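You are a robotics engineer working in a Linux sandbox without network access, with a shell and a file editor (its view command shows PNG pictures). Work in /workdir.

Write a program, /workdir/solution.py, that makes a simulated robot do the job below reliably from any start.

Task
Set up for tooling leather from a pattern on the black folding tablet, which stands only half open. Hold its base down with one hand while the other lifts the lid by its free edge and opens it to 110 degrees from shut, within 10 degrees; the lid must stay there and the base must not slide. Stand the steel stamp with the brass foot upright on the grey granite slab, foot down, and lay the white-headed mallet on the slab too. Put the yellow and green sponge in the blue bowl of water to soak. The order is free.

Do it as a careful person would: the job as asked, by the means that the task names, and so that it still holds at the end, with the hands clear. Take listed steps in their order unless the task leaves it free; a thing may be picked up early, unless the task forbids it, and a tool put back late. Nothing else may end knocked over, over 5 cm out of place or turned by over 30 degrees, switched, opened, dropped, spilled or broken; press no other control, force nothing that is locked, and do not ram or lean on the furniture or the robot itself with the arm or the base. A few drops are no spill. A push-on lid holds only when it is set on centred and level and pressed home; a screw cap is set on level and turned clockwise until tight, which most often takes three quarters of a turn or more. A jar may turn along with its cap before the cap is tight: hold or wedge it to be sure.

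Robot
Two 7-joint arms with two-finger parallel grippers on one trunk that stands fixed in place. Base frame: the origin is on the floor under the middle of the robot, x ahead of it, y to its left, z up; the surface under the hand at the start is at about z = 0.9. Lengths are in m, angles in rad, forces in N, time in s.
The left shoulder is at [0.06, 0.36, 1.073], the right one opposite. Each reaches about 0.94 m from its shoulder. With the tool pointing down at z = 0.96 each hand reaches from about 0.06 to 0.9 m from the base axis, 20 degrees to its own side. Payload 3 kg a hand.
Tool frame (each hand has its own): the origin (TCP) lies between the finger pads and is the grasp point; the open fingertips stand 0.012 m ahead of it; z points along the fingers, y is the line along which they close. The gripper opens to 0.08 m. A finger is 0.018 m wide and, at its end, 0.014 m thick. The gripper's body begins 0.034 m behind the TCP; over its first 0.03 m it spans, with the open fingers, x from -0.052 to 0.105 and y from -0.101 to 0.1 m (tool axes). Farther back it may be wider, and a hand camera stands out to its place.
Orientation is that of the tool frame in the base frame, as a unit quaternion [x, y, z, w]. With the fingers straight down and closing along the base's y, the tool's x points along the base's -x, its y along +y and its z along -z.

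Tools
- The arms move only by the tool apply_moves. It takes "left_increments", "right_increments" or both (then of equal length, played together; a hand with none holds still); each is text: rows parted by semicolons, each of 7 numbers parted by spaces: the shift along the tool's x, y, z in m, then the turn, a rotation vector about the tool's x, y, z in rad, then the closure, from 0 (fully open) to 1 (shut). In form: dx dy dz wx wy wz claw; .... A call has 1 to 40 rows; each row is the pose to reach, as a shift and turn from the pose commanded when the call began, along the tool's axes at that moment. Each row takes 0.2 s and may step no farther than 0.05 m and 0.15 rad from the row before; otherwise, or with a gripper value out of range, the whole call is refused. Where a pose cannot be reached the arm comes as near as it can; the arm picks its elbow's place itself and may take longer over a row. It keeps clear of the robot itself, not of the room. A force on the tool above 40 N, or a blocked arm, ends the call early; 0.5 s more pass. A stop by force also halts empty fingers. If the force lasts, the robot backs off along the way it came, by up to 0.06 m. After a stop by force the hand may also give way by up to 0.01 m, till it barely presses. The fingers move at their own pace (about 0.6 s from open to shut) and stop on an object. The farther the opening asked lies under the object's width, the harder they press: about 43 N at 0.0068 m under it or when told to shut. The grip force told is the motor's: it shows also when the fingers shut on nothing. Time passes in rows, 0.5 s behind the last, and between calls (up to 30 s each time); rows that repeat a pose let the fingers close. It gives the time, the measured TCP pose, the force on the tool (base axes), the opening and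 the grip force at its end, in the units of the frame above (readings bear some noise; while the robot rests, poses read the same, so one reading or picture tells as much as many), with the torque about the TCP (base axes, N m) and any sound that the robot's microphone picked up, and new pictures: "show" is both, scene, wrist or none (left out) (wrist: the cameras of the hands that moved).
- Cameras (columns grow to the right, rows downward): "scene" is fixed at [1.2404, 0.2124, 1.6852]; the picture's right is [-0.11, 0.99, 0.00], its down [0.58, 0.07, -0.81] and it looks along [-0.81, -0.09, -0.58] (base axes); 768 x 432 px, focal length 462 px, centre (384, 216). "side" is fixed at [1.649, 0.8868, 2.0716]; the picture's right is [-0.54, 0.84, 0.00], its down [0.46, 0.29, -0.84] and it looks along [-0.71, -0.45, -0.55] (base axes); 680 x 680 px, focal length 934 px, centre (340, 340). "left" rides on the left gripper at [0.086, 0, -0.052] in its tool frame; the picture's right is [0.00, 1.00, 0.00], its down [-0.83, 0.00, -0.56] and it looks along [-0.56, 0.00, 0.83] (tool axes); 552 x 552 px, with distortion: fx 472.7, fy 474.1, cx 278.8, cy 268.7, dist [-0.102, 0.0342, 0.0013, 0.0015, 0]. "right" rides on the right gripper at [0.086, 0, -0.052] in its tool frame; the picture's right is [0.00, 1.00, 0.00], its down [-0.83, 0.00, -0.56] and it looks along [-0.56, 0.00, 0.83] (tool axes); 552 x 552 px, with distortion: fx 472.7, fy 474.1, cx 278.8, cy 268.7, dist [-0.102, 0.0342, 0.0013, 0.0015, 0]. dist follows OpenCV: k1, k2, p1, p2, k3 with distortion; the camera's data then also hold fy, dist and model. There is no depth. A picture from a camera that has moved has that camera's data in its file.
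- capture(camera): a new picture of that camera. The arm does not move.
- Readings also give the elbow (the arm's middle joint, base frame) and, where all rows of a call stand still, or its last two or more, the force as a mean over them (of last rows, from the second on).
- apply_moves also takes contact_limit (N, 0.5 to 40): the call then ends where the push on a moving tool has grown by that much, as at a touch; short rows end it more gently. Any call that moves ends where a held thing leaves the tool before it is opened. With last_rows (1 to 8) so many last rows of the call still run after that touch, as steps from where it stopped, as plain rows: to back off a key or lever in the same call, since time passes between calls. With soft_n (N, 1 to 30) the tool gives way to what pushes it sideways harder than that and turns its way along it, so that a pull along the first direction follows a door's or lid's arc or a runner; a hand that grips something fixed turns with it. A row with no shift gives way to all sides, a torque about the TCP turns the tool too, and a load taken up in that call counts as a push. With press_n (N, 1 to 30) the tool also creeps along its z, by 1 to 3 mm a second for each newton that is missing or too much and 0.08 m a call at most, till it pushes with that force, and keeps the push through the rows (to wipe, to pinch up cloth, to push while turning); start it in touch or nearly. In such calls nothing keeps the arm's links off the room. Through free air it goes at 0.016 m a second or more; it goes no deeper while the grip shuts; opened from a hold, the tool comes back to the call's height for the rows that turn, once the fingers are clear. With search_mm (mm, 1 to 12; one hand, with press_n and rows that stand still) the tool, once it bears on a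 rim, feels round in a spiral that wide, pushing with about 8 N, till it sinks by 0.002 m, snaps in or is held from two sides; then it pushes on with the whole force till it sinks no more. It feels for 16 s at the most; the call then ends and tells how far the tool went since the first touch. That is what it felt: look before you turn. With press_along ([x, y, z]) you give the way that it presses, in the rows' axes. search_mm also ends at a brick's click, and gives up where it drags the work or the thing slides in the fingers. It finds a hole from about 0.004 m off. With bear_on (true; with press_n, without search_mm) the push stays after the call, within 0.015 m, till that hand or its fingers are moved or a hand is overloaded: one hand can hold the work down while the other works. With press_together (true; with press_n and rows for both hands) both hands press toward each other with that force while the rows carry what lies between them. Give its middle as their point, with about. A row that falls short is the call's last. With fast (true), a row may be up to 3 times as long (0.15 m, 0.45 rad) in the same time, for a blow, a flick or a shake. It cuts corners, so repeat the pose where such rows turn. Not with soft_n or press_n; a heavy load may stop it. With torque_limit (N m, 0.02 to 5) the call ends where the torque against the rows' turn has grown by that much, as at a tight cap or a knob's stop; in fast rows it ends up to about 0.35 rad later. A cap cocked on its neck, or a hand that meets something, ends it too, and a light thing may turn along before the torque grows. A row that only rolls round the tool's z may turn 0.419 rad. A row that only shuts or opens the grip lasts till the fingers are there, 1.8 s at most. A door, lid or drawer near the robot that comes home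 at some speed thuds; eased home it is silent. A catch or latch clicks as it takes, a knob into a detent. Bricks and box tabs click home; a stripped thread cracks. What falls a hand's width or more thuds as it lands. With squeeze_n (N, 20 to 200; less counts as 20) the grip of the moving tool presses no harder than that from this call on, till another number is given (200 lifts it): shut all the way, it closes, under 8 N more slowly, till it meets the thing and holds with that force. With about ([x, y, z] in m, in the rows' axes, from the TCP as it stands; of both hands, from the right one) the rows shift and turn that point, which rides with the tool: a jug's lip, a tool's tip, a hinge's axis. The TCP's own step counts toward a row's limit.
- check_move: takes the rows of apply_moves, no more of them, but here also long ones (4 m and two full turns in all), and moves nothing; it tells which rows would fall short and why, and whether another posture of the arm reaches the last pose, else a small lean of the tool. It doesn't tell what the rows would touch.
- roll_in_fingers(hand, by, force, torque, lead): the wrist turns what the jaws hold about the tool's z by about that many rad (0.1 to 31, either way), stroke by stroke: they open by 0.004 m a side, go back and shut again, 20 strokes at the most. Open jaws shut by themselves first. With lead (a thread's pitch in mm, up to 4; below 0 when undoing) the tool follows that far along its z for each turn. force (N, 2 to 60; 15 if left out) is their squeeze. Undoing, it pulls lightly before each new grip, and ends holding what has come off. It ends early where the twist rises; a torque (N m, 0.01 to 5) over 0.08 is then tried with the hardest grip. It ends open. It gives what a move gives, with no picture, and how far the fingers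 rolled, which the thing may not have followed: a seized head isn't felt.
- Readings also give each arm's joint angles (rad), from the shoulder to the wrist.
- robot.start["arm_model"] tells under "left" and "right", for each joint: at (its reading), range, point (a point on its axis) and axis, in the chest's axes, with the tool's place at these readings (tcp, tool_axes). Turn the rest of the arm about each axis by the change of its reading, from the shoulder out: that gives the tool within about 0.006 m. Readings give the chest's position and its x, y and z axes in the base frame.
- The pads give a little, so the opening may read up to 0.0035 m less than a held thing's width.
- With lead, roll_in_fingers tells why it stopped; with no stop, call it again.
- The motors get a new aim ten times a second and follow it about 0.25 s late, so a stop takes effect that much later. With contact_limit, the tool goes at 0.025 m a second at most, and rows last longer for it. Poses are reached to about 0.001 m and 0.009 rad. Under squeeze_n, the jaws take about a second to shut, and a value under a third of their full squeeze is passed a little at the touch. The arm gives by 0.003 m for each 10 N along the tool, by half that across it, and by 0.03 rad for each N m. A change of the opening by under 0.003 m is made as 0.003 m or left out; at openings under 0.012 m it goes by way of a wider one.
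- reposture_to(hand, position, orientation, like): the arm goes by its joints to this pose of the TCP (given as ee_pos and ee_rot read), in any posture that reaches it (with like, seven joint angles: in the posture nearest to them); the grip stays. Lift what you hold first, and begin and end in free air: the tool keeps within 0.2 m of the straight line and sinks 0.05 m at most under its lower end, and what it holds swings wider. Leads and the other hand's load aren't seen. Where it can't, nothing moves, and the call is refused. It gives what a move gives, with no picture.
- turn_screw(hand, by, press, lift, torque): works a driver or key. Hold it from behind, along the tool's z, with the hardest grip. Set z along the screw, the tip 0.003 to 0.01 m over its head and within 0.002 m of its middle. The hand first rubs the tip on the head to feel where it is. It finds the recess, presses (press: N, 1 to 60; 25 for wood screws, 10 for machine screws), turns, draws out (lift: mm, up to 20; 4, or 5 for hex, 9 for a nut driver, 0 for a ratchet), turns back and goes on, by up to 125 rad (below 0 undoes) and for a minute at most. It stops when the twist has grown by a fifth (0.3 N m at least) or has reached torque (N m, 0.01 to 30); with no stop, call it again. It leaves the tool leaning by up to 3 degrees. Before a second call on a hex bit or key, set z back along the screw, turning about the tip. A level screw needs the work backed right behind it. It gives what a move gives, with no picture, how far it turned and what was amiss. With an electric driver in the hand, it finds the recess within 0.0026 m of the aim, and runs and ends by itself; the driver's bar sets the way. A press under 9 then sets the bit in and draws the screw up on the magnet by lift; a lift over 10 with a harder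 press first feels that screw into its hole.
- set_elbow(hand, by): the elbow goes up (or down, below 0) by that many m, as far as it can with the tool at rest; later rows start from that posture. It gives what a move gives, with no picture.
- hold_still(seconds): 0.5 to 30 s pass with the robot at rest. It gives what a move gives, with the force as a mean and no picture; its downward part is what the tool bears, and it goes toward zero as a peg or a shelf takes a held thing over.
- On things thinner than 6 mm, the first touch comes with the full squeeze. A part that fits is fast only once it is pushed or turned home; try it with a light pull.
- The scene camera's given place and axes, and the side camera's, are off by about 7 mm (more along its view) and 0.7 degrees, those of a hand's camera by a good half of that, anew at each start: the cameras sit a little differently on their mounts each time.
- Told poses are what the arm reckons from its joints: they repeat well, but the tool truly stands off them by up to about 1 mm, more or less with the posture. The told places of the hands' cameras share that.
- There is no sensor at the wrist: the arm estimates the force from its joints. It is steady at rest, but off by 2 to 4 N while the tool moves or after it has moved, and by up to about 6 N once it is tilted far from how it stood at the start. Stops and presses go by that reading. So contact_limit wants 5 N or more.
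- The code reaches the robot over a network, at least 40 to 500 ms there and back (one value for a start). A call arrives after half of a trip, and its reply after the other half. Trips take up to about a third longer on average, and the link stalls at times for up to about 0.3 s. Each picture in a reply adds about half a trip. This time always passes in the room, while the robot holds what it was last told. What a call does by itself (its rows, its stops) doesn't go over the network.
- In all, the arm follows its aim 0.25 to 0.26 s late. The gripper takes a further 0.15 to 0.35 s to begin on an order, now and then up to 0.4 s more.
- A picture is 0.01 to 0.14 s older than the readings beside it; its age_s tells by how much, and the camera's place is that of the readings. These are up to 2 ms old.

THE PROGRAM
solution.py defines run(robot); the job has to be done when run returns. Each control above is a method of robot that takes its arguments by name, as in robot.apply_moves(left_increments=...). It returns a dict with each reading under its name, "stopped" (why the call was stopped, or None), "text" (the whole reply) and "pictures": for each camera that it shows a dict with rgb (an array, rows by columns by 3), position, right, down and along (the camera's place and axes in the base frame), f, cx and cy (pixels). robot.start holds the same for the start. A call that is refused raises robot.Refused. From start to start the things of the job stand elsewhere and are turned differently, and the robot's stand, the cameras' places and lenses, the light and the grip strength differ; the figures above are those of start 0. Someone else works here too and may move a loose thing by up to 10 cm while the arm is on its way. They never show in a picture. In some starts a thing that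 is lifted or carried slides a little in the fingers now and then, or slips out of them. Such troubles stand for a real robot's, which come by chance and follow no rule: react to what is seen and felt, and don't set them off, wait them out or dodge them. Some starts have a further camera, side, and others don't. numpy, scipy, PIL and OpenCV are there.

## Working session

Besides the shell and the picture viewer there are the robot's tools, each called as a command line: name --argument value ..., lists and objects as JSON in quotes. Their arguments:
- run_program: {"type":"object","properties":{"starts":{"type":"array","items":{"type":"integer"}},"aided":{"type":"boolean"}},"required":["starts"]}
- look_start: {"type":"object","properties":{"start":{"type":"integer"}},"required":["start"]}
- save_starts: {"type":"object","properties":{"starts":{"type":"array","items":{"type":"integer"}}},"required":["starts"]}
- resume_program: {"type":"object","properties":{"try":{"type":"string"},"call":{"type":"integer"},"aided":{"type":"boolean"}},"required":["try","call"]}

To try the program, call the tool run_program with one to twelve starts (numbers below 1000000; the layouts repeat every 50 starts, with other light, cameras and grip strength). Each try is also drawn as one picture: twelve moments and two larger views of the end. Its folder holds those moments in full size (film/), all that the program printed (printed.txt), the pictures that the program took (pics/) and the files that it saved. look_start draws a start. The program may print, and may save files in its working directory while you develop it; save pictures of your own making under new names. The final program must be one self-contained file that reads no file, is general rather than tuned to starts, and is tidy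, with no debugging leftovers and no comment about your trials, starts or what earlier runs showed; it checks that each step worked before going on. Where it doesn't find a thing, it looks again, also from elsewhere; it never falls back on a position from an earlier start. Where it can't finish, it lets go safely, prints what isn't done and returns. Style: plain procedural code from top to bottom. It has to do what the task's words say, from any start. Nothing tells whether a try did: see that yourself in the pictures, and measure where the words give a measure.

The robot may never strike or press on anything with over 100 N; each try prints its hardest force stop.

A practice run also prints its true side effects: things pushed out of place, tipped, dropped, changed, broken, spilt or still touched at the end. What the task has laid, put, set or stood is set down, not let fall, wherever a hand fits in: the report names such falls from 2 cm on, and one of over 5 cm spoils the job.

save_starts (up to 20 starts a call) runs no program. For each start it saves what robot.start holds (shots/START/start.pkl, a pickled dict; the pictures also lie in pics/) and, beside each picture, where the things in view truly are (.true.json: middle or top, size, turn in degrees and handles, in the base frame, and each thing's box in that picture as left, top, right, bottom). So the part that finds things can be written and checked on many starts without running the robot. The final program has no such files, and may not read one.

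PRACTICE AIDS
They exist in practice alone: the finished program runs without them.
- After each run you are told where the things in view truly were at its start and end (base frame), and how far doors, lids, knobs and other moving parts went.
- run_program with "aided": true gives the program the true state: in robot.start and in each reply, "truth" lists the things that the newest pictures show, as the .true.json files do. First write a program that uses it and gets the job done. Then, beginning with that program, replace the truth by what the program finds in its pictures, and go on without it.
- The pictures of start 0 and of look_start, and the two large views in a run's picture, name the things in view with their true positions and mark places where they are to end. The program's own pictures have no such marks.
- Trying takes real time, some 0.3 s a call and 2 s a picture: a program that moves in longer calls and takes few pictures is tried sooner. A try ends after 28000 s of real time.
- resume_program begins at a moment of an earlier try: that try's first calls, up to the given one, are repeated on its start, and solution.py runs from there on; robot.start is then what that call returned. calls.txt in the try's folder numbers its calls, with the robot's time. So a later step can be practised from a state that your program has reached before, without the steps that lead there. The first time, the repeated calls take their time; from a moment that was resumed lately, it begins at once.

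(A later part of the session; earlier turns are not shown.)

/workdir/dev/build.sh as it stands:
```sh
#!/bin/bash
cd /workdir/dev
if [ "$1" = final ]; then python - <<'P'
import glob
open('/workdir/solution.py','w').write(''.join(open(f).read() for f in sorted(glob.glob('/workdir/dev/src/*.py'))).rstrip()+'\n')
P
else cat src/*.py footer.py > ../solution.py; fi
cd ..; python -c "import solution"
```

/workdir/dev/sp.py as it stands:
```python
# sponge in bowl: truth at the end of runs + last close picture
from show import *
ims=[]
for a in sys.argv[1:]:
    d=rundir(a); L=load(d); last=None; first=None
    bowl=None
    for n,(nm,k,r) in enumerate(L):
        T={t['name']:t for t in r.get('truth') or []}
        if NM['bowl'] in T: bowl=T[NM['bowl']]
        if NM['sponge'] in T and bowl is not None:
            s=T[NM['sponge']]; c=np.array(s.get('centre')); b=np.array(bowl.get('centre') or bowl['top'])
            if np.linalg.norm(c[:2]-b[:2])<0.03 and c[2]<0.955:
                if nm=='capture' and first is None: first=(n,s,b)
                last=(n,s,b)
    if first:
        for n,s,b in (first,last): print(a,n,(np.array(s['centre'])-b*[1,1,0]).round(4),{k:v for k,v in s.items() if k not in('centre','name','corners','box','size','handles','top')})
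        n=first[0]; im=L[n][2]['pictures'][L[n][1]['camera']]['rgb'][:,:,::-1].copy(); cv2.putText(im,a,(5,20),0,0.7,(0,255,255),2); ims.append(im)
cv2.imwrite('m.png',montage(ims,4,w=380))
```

View /workdir/dev/m.png

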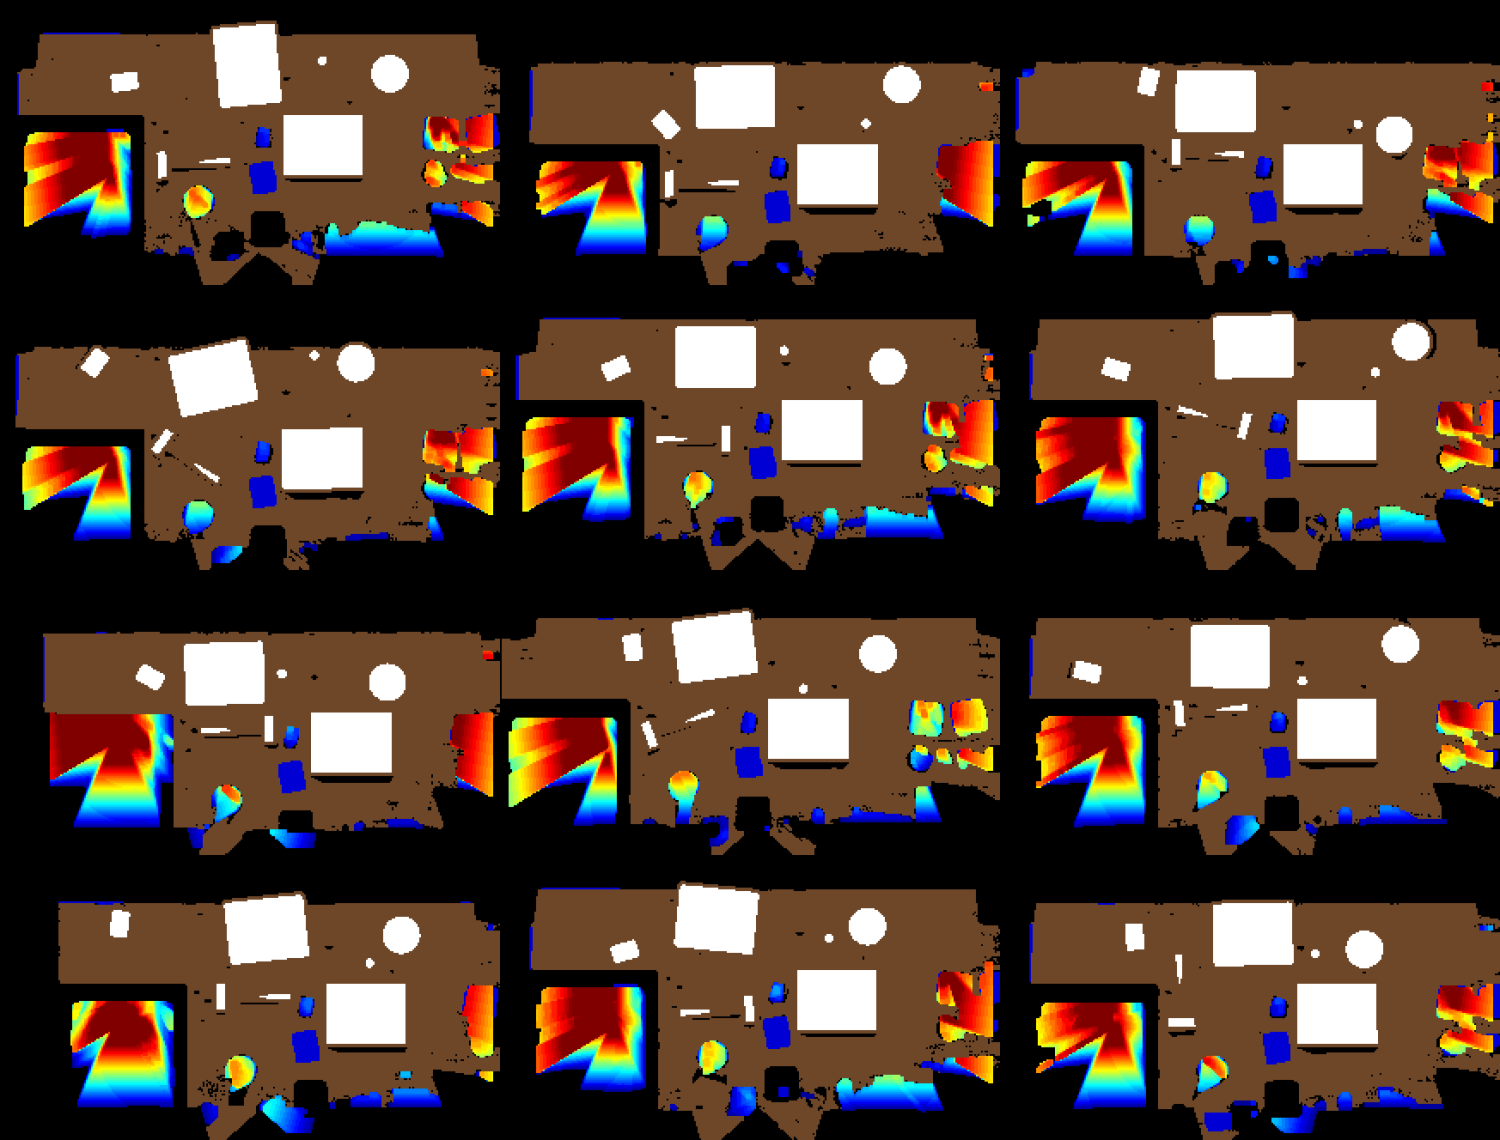

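```bash
cd /workdir/dev; echo '{"23":["stamp",0.5],"32":["sponge",0.95],"25":["mallet",0.92],"29":["stamp",0.3],"30":["sponge",0.9],"49":["shift",["bowl",0.06,0.06,0],["sponge",-0.05,0.07,0.3],["stamp",0.05,-0.05,0]],"31":["shift",["slab",-0.05,0.07,0.1]],"34":["shift",["tablet",0.03,-0.03,0.1],["mallet",0.04,0.06,0.2]]}' > inject.json; ./build.sh
```

```text
(no output)
```

run_program --starts '[23,32,25,29,30,49,31,34]' --aided true

```text
start 23: the program ran to its end; ended at 607 s after 310 calls; force stops 0; side effects: none; picture: runs/021_start23/film.png
truly, at the start (base frame, m): keyboard tablet middle [0.4, -0.1, 0.913], turned -90.0 degrees; tablet lid middle [0.359, -0.1, 1.02], turned to 59.8 degrees (shut 0.0, open 126.0); rosette stamp middle [0.488, 0.216, 0.949], turned 11.0 degrees; granite tooling slab top [0.655, 0.275, 0.94], turned -90.0 degrees; tooling mallet middle [0.671, -0.143, 0.919], turned -120.0 degrees; casing sponge middle [0.478, -0.4, 0.916]; casing bowl middle [0.417, 0.402, 0.929], turned -44.0 degrees; z key middle [0.442, -0.171, 0.913], slid to -0.0 (shut 0.0, open 0.002); alt key middle [0.46, -0.171, 0.913], slid to -0.0 (shut 0.0, open 0.002); control key middle [0.46, -0.188, 0.913], slid to -0.0 (shut 0.0, open 0.002); shift key middle [0.442, -0.197, 0.913], slid to -0.0 (shut 0.0, open 0.002); x key middle [0.442, -0.154, 0.913], slid to -0.0 (shut 0.0, open 0.002); a key middle [0.424, -0.179, 0.913], slid to -0.0 (shut 0.0, open 0.002); function key middle [0.46, -0.205, 0.913], slid to -0.0 (shut 0.0, open 0.002); command key middle [0.46, -0.152, 0.913], slid to -0.0 (shut 0.0, open 0.002); s key middle [0.424, -0.162, 0.913], slid to -0.0 (shut 0.0, open 0.002)
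truly, at the end (base frame, m): keyboard tablet middle [0.401, -0.1, 0.913], turned -90.0 degrees; tablet lid middle [0.262, -0.1, 1.029], turned to 110.4 degrees (shut 0.0, open 126.0); rosette stamp middle [0.587, 0.279, 0.989], turned -103.0 degrees; granite tooling slab top [0.655, 0.275, 0.94], turned -90.0 degrees; tooling mallet middle [0.713, 0.276, 0.959], turned -101.0 degrees; casing sponge middle [0.418, 0.403, 0.942]; casing bowl middle [0.417, 0.402, 0.929], turned -44.0 degrees; crystal stopper middle [0.782, -0.572, 1.107], turned -47.0 degrees
truly, parts that move: tablet lid turns from 0 (shut) to 126 (open) degrees: 59.8 at the start, 59.4 to 110.4 on the way, 110.4 at the end; z key slides from 0 (shut) to 2 (open) mm: -0 at the start, -0 to -0 on the way, -0 at the end; alt key slides from 0 (shut) to 2 (open) mm: -0 at the start, -0 to -0 on the way, -0 at the end; control key slides from 0 (shut) to 2 (open) mm: -0 at the start, -0 to -0 on the way, -0 at the end; shift key slides from 0 (shut) to 2 (open) mm: -0 at the start, -0 to -0 on the way, -0 at the end; x key slides from 0 (shut) to 2 (open) mm: -0 at the start, -0 to -0 on the way, -0 at the end; a key slides from 0 (shut) to 2 (open) mm: -0 at the start, -0 to -0 on the way, -0 at the end; function key slides from 0 (shut) to 2 (open) mm: -0 at the start, -0 to -0 on the way, -0 at the end
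the stamp slipped from the fingers
the stamp slipped from the fingers
the stamp slipped from the fingers

start 32: the program ran to its end; ended at 507 s after 277 calls; force stops 0; side effects: sponge was dropped, not set down; casing sponge was let fall 6 cm into its place; picture: runs/021_start32/film.png
truly, at the start (base frame, m): keyboard tablet middle [0.43, -0.178, 0.913], turned -87.0 degrees; tablet lid middle [0.389, -0.18, 1.02], turned to 59.8 degrees (shut 0.0, open 126.0); rosette stamp middle [0.418, 0.156, 0.949], turned 154.0 degrees; granite tooling slab top [0.705, 0.225, 0.94], turned -90.0 degrees; tooling mallet middle [0.732, -0.254, 0.919], turned 89.0 degrees; casing sponge middle [0.455, -0.501, 0.916]; casing bowl middle [0.475, 0.327, 0.929], turned 124.0 degrees; c key middle [0.474, -0.212, 0.913], slid to -0.0 (shut 0.0, open 0.002); v key middle [0.473, -0.195, 0.913], slid to -0.0 (shut 0.0, open 0.002); x key middle [0.475, -0.229, 0.913], slid to -0.0 (shut 0.0, open 0.002); f key middle [0.455, -0.204, 0.913], slid to -0.0 (shut 0.0, open 0.002); d key middle [0.456, -0.221, 0.913], slid to -0.0 (shut 0.0, open 0.002); command key middle [0.493, -0.226, 0.913], slid to -0.0 (shut 0.0, open 0.002); g key middle [0.454, -0.187, 0.913], slid to -0.0 (shut 0.0, open 0.002); b key middle [0.472, -0.177, 0.913], slid to -0.0 (shut 0.0, open 0.002); s key middle [0.457, -0.239, 0.913], slid to -0.0 (shut 0.0, open 0.002)
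truly, at the end (base frame, m): keyboard tablet middle [0.43, -0.178, 0.913], turned -86.0 degrees; tablet lid middle [0.292, -0.186, 1.029], turned to 110.4 degrees (shut 0.0, open 126.0); rosette stamp middle [0.636, 0.224, 0.989], turned -170.0 degrees; granite tooling slab top [0.705, 0.225, 0.94], turned -90.0 degrees; tooling mallet middle [0.76, 0.229, 0.959], turned -100.0 degrees; casing sponge middle [0.475, 0.327, 0.941]; casing bowl middle [0.475, 0.327, 0.929], turned 124.0 degrees
truly, parts that move: tablet lid turns from 0 (shut) to 126 (open) degrees: 59.8 at the start, 59.7 to 110.4 on the way, 110.4 at the end; c key slides from 0 (shut) to 2 (open) mm: -0 at the start, -0 to -0 on the way, -0 at the end; v key slides from 0 (shut) to 2 (open) mm: -0 at the start, -0 to -0 on the way, -0 at the end; x key slides from 0 (shut) to 2 (open) mm: -0 at the start, -0 to -0 on the way, -0 at the end; f key slides from 0 (shut) to 2 (open) mm: -0 at the start, -0 to -0 on the way, -0 at the end; d key slides from 0 (shut) to 2 (open) mm: -0 at the start, -0 to -0 on the way, -0 at the end; command key slides from 0 (shut) to 2 (open) mm: -0 at the start, -0 to -0 on the way, -0 at the end; g key slides from 0 (shut) to 2 (open) mm: -0 at the start, -0 to -0 on the way, -0 at the end
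the mallet slipped from the fingers
the sponge slipped from the fingers

start 25: the program ran to its end; ended at 545 s after 271 calls; force stops 0; side effects: none; picture: runs/021_start25/film.png
truly, at the start (base frame, m): keyboard tablet middle [0.361, -0.112, 0.913], turned -79.0 degrees; tablet lid middle [0.321, -0.12, 1.02], turned to 59.8 degrees (shut 0.0, open 126.0); rosette stamp middle [0.481, 0.129, 0.949], turned -114.0 degrees; granite tooling slab top [0.655, 0.275, 0.94], turned -90.0 degrees; tooling mallet middle [0.713, -0.2, 0.919], turned -87.0 degrees; casing sponge middle [0.382, -0.465, 0.916]; casing bowl middle [0.436, 0.456, 0.929], turned 14.0 degrees; granite tooling slab middle [0.655, 0.275, 0.92], turned -90.0 degrees; glass cleaner trigger middle [0.924, 0.305, 1.08], turned to -0.0 degrees (shut 0.0, open 20.0)
truly, at the end (base frame, m): keyboard tablet middle [0.362, -0.112, 0.913], turned -79.0 degrees; tablet lid middle [0.226, -0.139, 1.029], turned to 110.2 degrees (shut 0.0, open 126.0); rosette stamp middle [0.588, 0.276, 0.989], turned -79.0 degrees; granite tooling slab top [0.655, 0.275, 0.94], turned -90.0 degrees; tooling mallet middle [0.712, 0.279, 0.959], turned -100.0 degrees; casing sponge middle [0.437, 0.456, 0.942]; casing bowl middle [0.436, 0.456, 0.929], turned 14.0 degrees; crystal stopper middle [0.782, -0.572, 1.107], turned -47.0 degrees
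truly, parts that move: tablet lid turns from 0 (shut) to 126 (open) degrees: 59.8 at the start, 59.2 to 110.2 on the way, 110.2 at the end; glass cleaner trigger turns from 0 (shut) to 20 (open) degrees: -0 at the start, -0 to -0 on the way, -0 at the end; command key slides from 0 (shut) to 2 (open) mm: -0 at the start, -0 to -0 on the way, -0 at the end; alt key slides from 0 (shut) to 2 (open) mm: -0 at the start, -0 to -0 on the way, -0 at the end; control key slides from 0 (shut) to 2 (open) mm: -0 at the start, -0 to -0 on the way, -0 at the end; space key slides from 0 (shut) to 2 (open) mm: -0 at the start, -0 to -0 on the way, -0 at the end; function key slides from 0 (shut) to 2 (open) mm: -0 at the start, -0 to -0 on the way, -0 at the end; x key slides from 0 (shut) to 2 (open) mm: -0 at the start, -0 to -0 on the way, -0 at the end
the mallet slipped from the fingers
the mallet is no longer where it was

start 29: the program ran to its end; ended at 418 s after 220 calls; force stops 0; side effects: none; picture: runs/021_start29/film.png
truly, at the start (base frame, m): keyboard tablet middle [0.4, -0.1, 0.913], turned -90.0 degrees; tablet lid middle [0.359, -0.1, 1.02], turned to 59.8 degrees (shut 0.0, open 126.0); rosette stamp middle [0.296, 0.338, 0.949], turned 14.0 degrees; granite tooling slab top [0.655, 0.275, 0.94], turned -90.0 degrees; tooling mallet middle [0.717, -0.154, 0.919], turned 96.0 degrees; casing sponge middle [0.393, -0.552, 0.916]; casing bowl middle [0.433, 0.358, 0.929], turned 51.0 degrees; alt key middle [0.46, -0.171, 0.913], slid to -0.0 (shut 0.0, open 0.002); command key middle [0.46, -0.152, 0.913], slid to -0.0 (shut 0.0, open 0.002); control key middle [0.46, -0.188, 0.913], slid to -0.0 (shut 0.0, open 0.002);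 z key middle [0.442, -0.171, 0.913], slid to -0.0 (shut 0.0, open 0.002); x key middle [0.442, -0.154, 0.913], slid to -0.0 (shut 0.0, open 0.002); function key middle [0.46, -0.205, 0.913], slid to -0.0 (shut 0.0, open 0.002); c key middle [0.442, -0.136, 0.913], slid to -0.0 (shut 0.0, open 0.002); shift key middle [0.442, -0.197, 0.913], slid to -0.0 (shut 0.0, open 0.002); v key middle [0.442, -0.119, 0.913], slid to -0.0 (shut 0.0, open 0.002)
truly, at the end (base frame, m): keyboard tablet middle [0.4, -0.1, 0.913], turned -90.0 degrees; tablet lid middle [0.263, -0.1, 1.029], turned to 109.9 degrees (shut 0.0, open 126.0); rosette stamp middle [0.589, 0.375, 0.989], turned -15.0 degrees; granite tooling slab top [0.655, 0.275, 0.94], turned -90.0 degrees; tooling mallet middle [0.714, 0.273, 0.959], turned 101.0 degrees; casing sponge middle [0.433, 0.359, 0.943]; casing bowl middle [0.433, 0.358, 0.929], turned 51.0 degrees; crystal stopper middle [0.782, -0.572, 1.107], turned -47.0 degrees
truly, parts that move: tablet lid turns from 0 (shut) to 126 (open) degrees: 59.8 at the start, 59.2 to 109.9 on the way, 109.9 at the end; alt key slides from 0 (shut) to 2 (open) mm: -0 at the start, -0 to -0 on the way, -0 at the end; command key slides from 0 (shut) to 2 (open) mm: -0 at the start, -0 to -0 on the way, -0 at the end; control key slides from 0 (shut) to 2 (open) mm: -0 at the start, -0 to -0 on the way, -0 at the end; z key slides from 0 (shut) to 2 (open) mm: -0 at the start, -0 to -0 on the way, -0 at the end; x key slides from 0 (shut) to 2 (open) mm: -0 at the start, -0 to -0 on the way, -0 at the end; function key slides from 0 (shut) to 2 (open) mm: -0 at the start, -0 to -0 on the way, -0 at the end; c key slides from 0 (shut) to 2 (open) mm: -0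 at the start, -0 to -0 on the way, -0 at the end
the stamp slipped from the fingers

start 30: the program ran to its end; ended at 579 s after 256 calls; force stops 0; side effects: none; picture: runs/021_start30/film.png
truly, at the start (base frame, m): keyboard tablet middle [0.45, -0.1, 0.913], turned -90.0 degrees; tablet lid middle [0.409, -0.1, 1.02], turned to 59.8 degrees (shut 0.0, open 126.0); rosette stamp middle [0.38, 0.118, 0.949], turned 26.0 degrees; granite tooling slab top [0.705, 0.275, 0.94], turned -90.0 degrees; tooling mallet middle [0.706, -0.292, 0.919], turned -2.0 degrees; casing sponge middle [0.549, -0.571, 0.916]; casing bowl middle [0.49, 0.412, 0.929], turned -24.0 degrees; function key middle [0.51, -0.205, 0.913], slid to -0.0 (shut 0.0, open 0.002); caps key middle [0.474, -0.201, 0.913], slid to -0.0 (shut 0.0, open 0.002); shift key middle [0.492, -0.197, 0.913], slid to -0.0 (shut 0.0, open 0.002); tab key middle [0.456, -0.204, 0.913], slid to -0.0 (shut 0.0, open 0.002); control key middle [0.51, -0.188, 0.913], slid to -0.0 (shut 0.0, open 0.002); one key middle [0.437, -0.205, 0.913], slid to -0.0 (shut 0.0, open 0.002); a key middle [0.474, -0.179, 0.913], slid to -0.0 (shut 0.0, open 0.002); q key middle [0.456, -0.185, 0.913], slid to -0.0 (shut 0.0, open 0.002); z key middle [0.492, -0.171, 0.913], slid to -0.0 (shut 0.0, open 0.002)
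truly, at the end (base frame, m): keyboard tablet middle [0.45, -0.1, 0.913], turned -90.0 degrees; tablet lid middle [0.312, -0.101, 1.029], turned to 110.2 degrees (shut 0.0, open 126.0); rosette stamp middle [0.638, 0.274, 0.989], turned 29.0 degrees; granite tooling slab top [0.705, 0.275, 0.94], turned -90.0 degrees; tooling mallet middle [0.762, 0.278, 0.959], turned -100.0 degrees; casing sponge middle [0.491, 0.412, 0.942]; casing bowl middle [0.49, 0.412, 0.929], turned -24.0 degrees
truly, parts that move: tablet lid turns from 0 (shut) to 126 (open) degrees: 59.8 at the start, 59.7 to 110.2 on the way, 110.2 at the end; function key slides from 0 (shut) to 2 (open) mm: -0 at the start, -0 to -0 on the way, -0 at the end; caps key slides from 0 (shut) to 2 (open) mm: -0 at the start, -0 to -0 on the way, -0 at the end; shift key slides from 0 (shut) to 2 (open) mm: -0 at the start, -0 to -0 on the way, -0 at the end; tab key slides from 0 (shut) to 2 (open) mm: -0 at the start, -0 to -0 on the way, -0 at the end; control key slides from 0 (shut) to 2 (open) mm: -0 at the start, -0 to -0 on the way, -0 at the end; one key slides from 0 (shut) to 2 (open) mm: -0 at the start, -0 to -0 on the way, -0 at the end; a key slides from 0 (shut) to 2 (open) mm: -0 at the start, -0 to -0 on the way, -0 at the end
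the sponge slipped from the fingers

start 49: the program ran to its end; ended at 523 s after 244 calls; force stops 0; side effects: none; picture: runs/021_start49/film.png
truly, at the start (base frame, m): keyboard tablet middle [0.38, -0.016, 0.913], turned -83.0 degrees; tablet lid middle [0.339, -0.021, 1.02], turned to 59.8 degrees (shut 0.0, open 126.0); rosette stamp middle [0.375, 0.386, 0.949], turned -68.0 degrees; granite tooling slab top [0.655, 0.325, 0.94], turned -90.0 degrees; tooling mallet middle [0.605, -0.152, 0.919], turned 85.0 degrees; casing sponge middle [0.369, -0.284, 0.916]; casing bowl middle [0.379, 0.575, 0.929], turned -35.0 degrees; granite tooling slab middle [0.655, 0.325, 0.92], turned -90.0 degrees; space key middle [0.439, -0.007, 0.913], slid to -0.0 (shut 0.0, open 0.002); forward arrow key middle [0.426, 0.096, 0.913], slid to -0.0 (shut 0.0, open 0.002); backward arrow key middle [0.431, 0.061, 0.913], slid to -0.0 (shut 0.0, open 0.002); up arrow key middle [0.411, 0.073, 0.913], slid to -0.0 (shut 0.0, open 0.002); shift key middle [0.434, -0.106, 0.913], slid to -0.0 (shut 0.0, open 0.002); caps key middle [0.417, -0.113, 0.913], slid to -0.0 (shut 0.0, open 0.002); slash key middle [0.408, 0.091, 0.913], slid to -0.0 (shut 0.0, open 0.002); down arrow key middle [0.428, 0.079, 0.913], slid to -0.0 (shut 0.0, open 0.002)
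truly, at the end (base frame, m): keyboard tablet middle [0.38, -0.016, 0.913], turned -82.0 degrees; tablet lid middle [0.243, -0.035, 1.029], turned to 110.5 degrees (shut 0.0, open 126.0); rosette stamp middle [0.588, 0.274, 0.989], turned -63.0 degrees; granite tooling slab top [0.655, 0.325, 0.94], turned -90.0 degrees; tooling mallet middle [0.712, 0.321, 0.959], turned 100.0 degrees; casing sponge middle [0.379, 0.574, 0.944]; casing bowl middle [0.379, 0.575, 0.929], turned -35.0 degrees; crystal stopper middle [0.782, -0.522, 1.107], turned -47.0 degrees
truly, parts that move: tablet lid turns from 0 (shut) to 126 (open) degrees: 59.8 at the start, 59.6 to 110.5 on the way, 110.5 at the end; space key slides from 0 (shut) to 2 (open) mm: -0 at the start, -0 to -0 on the way, -0 at the end; forward arrow key slides from 0 (shut) to 2 (open) mm: -0 at the start, -0 to -0 on the way, -0 at the end; backward arrow key slides from 0 (shut) to 2 (open) mm: -0 at the start, -0 to -0 on the way, -0 at the end; up arrow key slides from 0 (shut) to 2 (open) mm: -0 at the start, -0 to -0 on the way, -0 at the end; shift key slides from 0 (shut) to 2 (open) mm: -0 at the start, -0 to -0 on the way, -0 at the end; caps key slides from 0 (shut) to 2 (open) mm: -0 at the start, -0 to -0 on the way, -0 at the end; slash key slides from 0 (shut) to 2 (open) mm: -0 at the start, -0 to -0 on the way, -0 at the end
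the stamp is no longer where it was
the sponge is no longer where it was

start 31: the program ran to its end; ended at 814 s after 448 calls; force stops 0; side effects: none; picture: runs/021_start31/film.png
truly, at the start (base frame, m): keyboard tablet middle [0.416, -0.083, 0.913], turned 78.0 degrees; tablet lid middle [0.456, -0.092, 1.02], turned to 59.8 degrees (shut 0.0, open 126.0); rosette stamp middle [0.546, 0.112, 0.949], turned -61.0 degrees; granite tooling slab top [0.705, 0.325, 0.94], turned -90.0 degrees; tooling mallet middle [0.702, -0.157, 0.919], turned -103.0 degrees; casing sponge middle [0.504, -0.469, 0.916]; casing bowl middle [0.467, 0.55, 0.929], turned 116.0 degrees; one key middle [0.451, 0.017, 0.913], slid to -0.0 (shut 0.0, open 0.002); escape key middle [0.467, 0.013, 0.913], slid to -0.0 (shut 0.0, open 0.002); tab key middle [0.433, 0.019, 0.913], slid to -0.0 (shut 0.0, open 0.002); caps key middle [0.414, 0.021, 0.913], slid to -0.0 (shut 0.0, open 0.002); function key middle [0.38, 0.033, 0.913], slid to -0.0 (shut 0.0, open 0.002); shift key middle [0.396, 0.02, 0.913], slid to -0.0 (shut 0.0, open 0.002); two key middle [0.447, 0.0, 0.913], slid to -0.0 (shut 0.0, open 0.002); dim key middle [0.463, -0.004, 0.913], slid to -0.0 (shut 0.0, open 0.002); q key middle [0.429, 0.001, 0.913], slid to -0.0 (shut 0.0, open 0.002)
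truly, at the end (base frame, m): keyboard tablet middle [0.418, -0.084, 0.913], turned 78.0 degrees; tablet lid middle [0.552, -0.113, 1.029], turned to 110.0 degrees (shut 0.0, open 126.0); rosette stamp middle [0.64, 0.224, 0.989], turned 1.0 degrees; granite tooling slab top [0.705, 0.325, 0.94], turned -90.0 degrees; tooling mallet middle [0.764, 0.321, 0.959], turned 100.0 degrees; casing sponge middle [0.468, 0.55, 0.941]; casing bowl middle [0.467, 0.55, 0.929], turned 116.0 degrees
truly, parts that move: tablet lid turns from 0 (shut) to 126 (open) degrees: 59.8 at the start, 59.7 to 110 on the way, 110 at the end; one key slides from 0 (shut) to 2 (open) mm: -0 at the start, -0 to -0 on the way, -0 at the end; escape key slides from 0 (shut) to 2 (open) mm: -0 at the start, -0 to -0 on the way, -0 at the end; tab key slides from 0 (shut) to 2 (open) mm: -0 at the start, -0 to -0 on the way, -0 at the end; caps key slides from 0 (shut) to 2 (open) mm: -0 at the start, -0 to -0 on the way, -0 at the end; function key slides from 0 (shut) to 2 (open) mm: -0 at the start, -0 to -0 on the way, -0 at the end; shift key slides from 0 (shut) to 2 (open) mm: -0 at the start, -0 to -0 on the way, -0 at the end; two key slides from 0 (shut) to 2 (open) mm: -0 at the start, -0 to -0 on the way, -0 at the end
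the stamp is no longer where it was
nothing was felt under the stamp

start 34: the program ran to its end; ended at 501 s after 258 calls; force stops 1, the hardest at 40 N; side effects: none; picture: runs/021_start34/film.png
truly, at the start (base frame, m): keyboard tablet middle [0.317, -0.064, 0.913], turned 79.0 degrees; tablet lid middle [0.357, -0.072, 1.02], turned to 59.8 degrees (shut 0.0, open 126.0); rosette stamp middle [0.342, 0.25, 0.949], turned -93.0 degrees; granite tooling slab top [0.605, 0.275, 0.94], turned -90.0 degrees; tooling mallet middle [0.567, -0.186, 0.919], turned -118.0 degrees; casing sponge middle [0.452, -0.411, 0.916]; casing bowl middle [0.395, 0.493, 0.929], turned -86.0 degrees
truly, at the end (base frame, m): keyboard tablet middle [0.324, -0.068, 0.913], turned 78.0 degrees; tablet lid middle [0.458, -0.096, 1.029], turned to 109.8 degrees (shut 0.0, open 126.0); rosette stamp middle [0.537, 0.176, 0.989], turned -82.0 degrees; granite tooling slab top [0.605, 0.275, 0.94], turned -90.0 degrees; tooling mallet middle [0.663, 0.28, 0.959], turned -100.0 degrees; casing sponge middle [0.394, 0.492, 0.943]; casing bowl middle [0.395, 0.493, 0.929], turned -86.0 degrees; crystal stopper middle [0.732, -0.572, 1.107], turned -47.0 degrees
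truly, parts that move: tablet lid turns from 0 (shut) to 126 (open) degrees: 59.8 at the start, 57.2 to 109.8 on the way, 109.8 at the end; play key slides from 0 (shut) to 2 (open) mm: -0 at the start, -0 to -0 on the way, -0 at the end; back key slides from 0 (shut) to 2 (open) mm: -0 at the start, -0 to -0 on the way, -0 at the end; next key slides from 0 (shut) to 2 (open) mm: -0 at the start, -0 to -0 on the way, -0 at the end; paste key slides from 0 (shut) to 2 (open) mm: -0 at the start, -0 to -0 on the way, -0 at the end; mute key slides from 0 (shut) to 2 (open) mm: -0 at the start, -0 to -0 on the way, -0 at the end; copy key slides from 0 (shut) to 2 (open) mm: -0 at the start, -0 to -0 on the way, -0 at the end; quiet key slides from 0 (shut) to 2 (open) mm: -0 at the start, -0 to -0 on the way, -0 at the end
the mallet is no longer where it was
the left hand did not arrive: stopped in row 16 (left hand): the force on the tool passed its limit at 40 N (the readings are from after the stop); the commanded pose is now the measured one
```

```bash
cd /workdir/dev; grep -n "INJECTED" -A62 ../runs/021_start32/trace.txt | grep -v "<follow\|>travel\|get_clear" | sed 's/, /,/g' | cut -c1-150; python sp.py 21:32 | cut -c1-200
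```

```text
163:INJECTED slip
164-  !carry RuntimeError('the sponge slipped from the fingers')
165-!transfer RuntimeError('the sponge slipped from the fingers')
168->find_again #178 t=339.6  sponge left
175-  <sponge_soaks #188 False  
176-  <search #188 <sponge 0.66 P[0.4762,0.3194,0.942][0.0,0.0,61.2]>  
177-  <refine #188 <sponge 0.99 P[0.4758,0.319,0.942][-23.2,21.1,56.8]>  
178-  <refine #188 <sponge 0.80 P[0.4764,0.3202,0.9445][-43.3,-0.2,60.2]>  
179-  <refine #188 <sponge 0.86 P[0.4762,0.3199,0.9439][-0.9,24.3,56.1]>  
182-<choose_transfer #189 [0.9463,left,P[-0.0062,-0.0021,0.0113][1.7,167.0,15.3],False]  
183->transfer #189 t=359.7  sponge [left,P[-0.0062,-0.0021,0.0113][1.7,167.0,15.3],False]
184-  >pick #189 t=359.7  left sponge P[-0.0062,-0.0021,0.0113][1.7,167.0,15.3]
187-    <sponge_soaks #192 False  
188-    <refine #192 <sponge 0.93 P[0.4751,0.3189,0.942][-23.4,20.9,57.7]>  
190-    <sponge_soaks #195 False  
191-    <refine #195 <sponge 0.84 P[0.475,0.3188,0.942][-23.3,21.0,57.4]>  
193-      <set_opening #197 0.0351 l [0.4751,0.3188,0.9556] F[0.2,0.0,0.0] w0.0351 g7.6 
194-    <close_on #198 True  
195-      <refine #200 <sponge 0.59 P[0.4743,0.3179,0.94][-23.4,21.4,57.4]>  
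196-    <seen_in_hand #200 [P[-0.0033,0.0001,0.0153][-1.7,-167.0,-15.3],0.5920]  
197-  >look_in_hand #201 t=377.6 
198-      <refine #203 <sponge 0.63 P[0.4734,0.3175,0.9649][-23.3,21.2,57.4]>  
199-    <seen_in_hand #203 [P[-0.0025,0.0003,0.0154][-1.7,-167.0,-15.3],0.6293]  
200-  >carry #203 t=378.7  [A(12,4,4),A(12,)]
201-  <carry #204 P[0.4736,0.3272,0.942][-17.0,7.8,61.2]  
202-  >look_in_hand #204 t=383.8 
203-      <refine #206 <sponge 0.63 P[0.4733,0.3269,1.0675][-17.1,8.2,61.3]>  
204-    <seen_in_hand #206 [P[-0.0024,0.0004,0.0148][-1.7,-167.0,-15.3],0.6258]  
205-  <refine #206 <bowl 1.00 P[0.4734,0.3259,0.9][0.0,0.0,2.6]>  
206-  >set_down #206 t=384.9  P[0.4734,0.3259,0.942][-17.0,7.8,61.2]
207-    <feel_down #208 False l [0.4732,0.3237,0.9505] F[-0.7,-0.9,1.4] w0.043 g5.1 
208-    >let_go #208 t=391.8 
209-      <set_opening #209 0.0740 l [0.4734,0.3245,0.9498] F[-0.4,-0.8,0.3] w0.074 g0.2 
211-      <set_opening #211 0.0800 l [0.473,0.3247,0.9597] F[-0.9,-0.1,-1.1] w0.08 g0.1 
213-        <set_opening #213 0.0420 l [0.4744,0.3266,1.0101] F[-1.9,-0.7,0.1] w0.042 g0.1 
214-        <set_opening #215 0.0800 l [0.4744,0.3266,1.0101] F[-1.8,-0.7,0.1] w0.08 g0.1 
215-      <close_on #215 False  
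216-  <sponge_soaks #217 True  
219-<plan_opening #218 [3.1415,left,P[0.222,0.08,0.0][-64.8,-75.9,75.9],P[0.0866,-0.1083,0.0278][-75.3,-130.5,-10.4]]  
220->open_lid #218 t=407.7  [left,P[0.222,0.08,0.0][-64.8,-75.9,75.9],P[0.0866,-0.1083,0.0278][-75.3,-130.5,-10.4]]
225-  <refine #224 <tablet 0.83 P[0.4291,-0.1764,0.9][0.0,0.0,3.5] L59.4>  
21:32 181 [ 0.001 -0.007  0.944] {'top_z': 0.981}
21:32 277 [0.    0.    0.941] {'top_z': 0.967}
```

```bash
cd /workdir; ls; ls dev; wc -l dev/src/*.py; cat dev/inject.json; ls runs 2>/dev/null | tail -5
```

```text
dev
pics
runs
shots
solution.py
start0
M_0.pkl
M_10.pkl
M_15.pkl
M_17.pkl
M_2.pkl
M_24.pkl
M_27.pkl
M_28.pkl
M_3.pkl
M_33.pkl
M_4.pkl
M_43.pkl
__pycache__
build.sh
built.py
cal0.py
cal1.py
cal_0.npy
cal_10.npy
cal_15.npy
cal_17.npy
cal_2.npy
cal_24.npy
cal_27.npy
cal_28.npy
cal_3.npy
cal_33.npy
cal_4.npy
cal_43.npy
calls.py
close.pkl
close.py
col.py
col2.py
ed.py
ev.sh
footer.py
gap.py
geo.py
geo2.py
harness.py
inject.json
jumps.py
kin0.py
lib.py
lidlog.py
lidset.pkl
lidset.py
m.png
m2.png
mont.py
o1.txt
o2.txt
probe.py
res.py
scene_0.pkl
scene_10.pkl
scene_15.pkl
scene_17.pkl
scene_2.pkl
scene_24.pkl
scene_27.pkl
scene_28.pkl
scene_3.pkl
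scene_33.pkl
scene_4.pkl
scene_43.pkl
show.py
sp.py
src
sv.py
t1.py
t2.py
t3.py
t4.py
t5.py
t6.py
t7.py
t8.py
table.py
touch.py
tr.sh
truth.py
z1.py
z10.py
z11.py
z2.py
z3.py
z4.py
z5.py
z6.py
z7.py
z8.py
z9.py
  122 dev/src/10_shapes.py
  320 dev/src/20_vision.py
   65 dev/src/30_clutter.py
  209 dev/src/40_arm.py
  299 dev/src/50_moves.py
  414 dev/src/60_carry.py
  123 dev/src/70_tablet.py
   96 dev/src/80_job.py
 1648 total
{"23":["stamp",0.5],"32":["sponge",0.95],"25":["mallet",0.92],"29":["stamp",0.3],"30":["sponge",0.9],"49":["shift",["bowl",0.06,0.06,0],["sponge",-0.05,0.07,0.3],["stamp",0.05,-0.05,0]],"31":["shift",["slab",-0.05,0.07,0.1]],"34":["shift",["tablet",0.03,-0.03,0.1],["mallet",0.04,0.06,0.2]]}
021_start30
021_start31
021_start32
021_start34
021_start49
```

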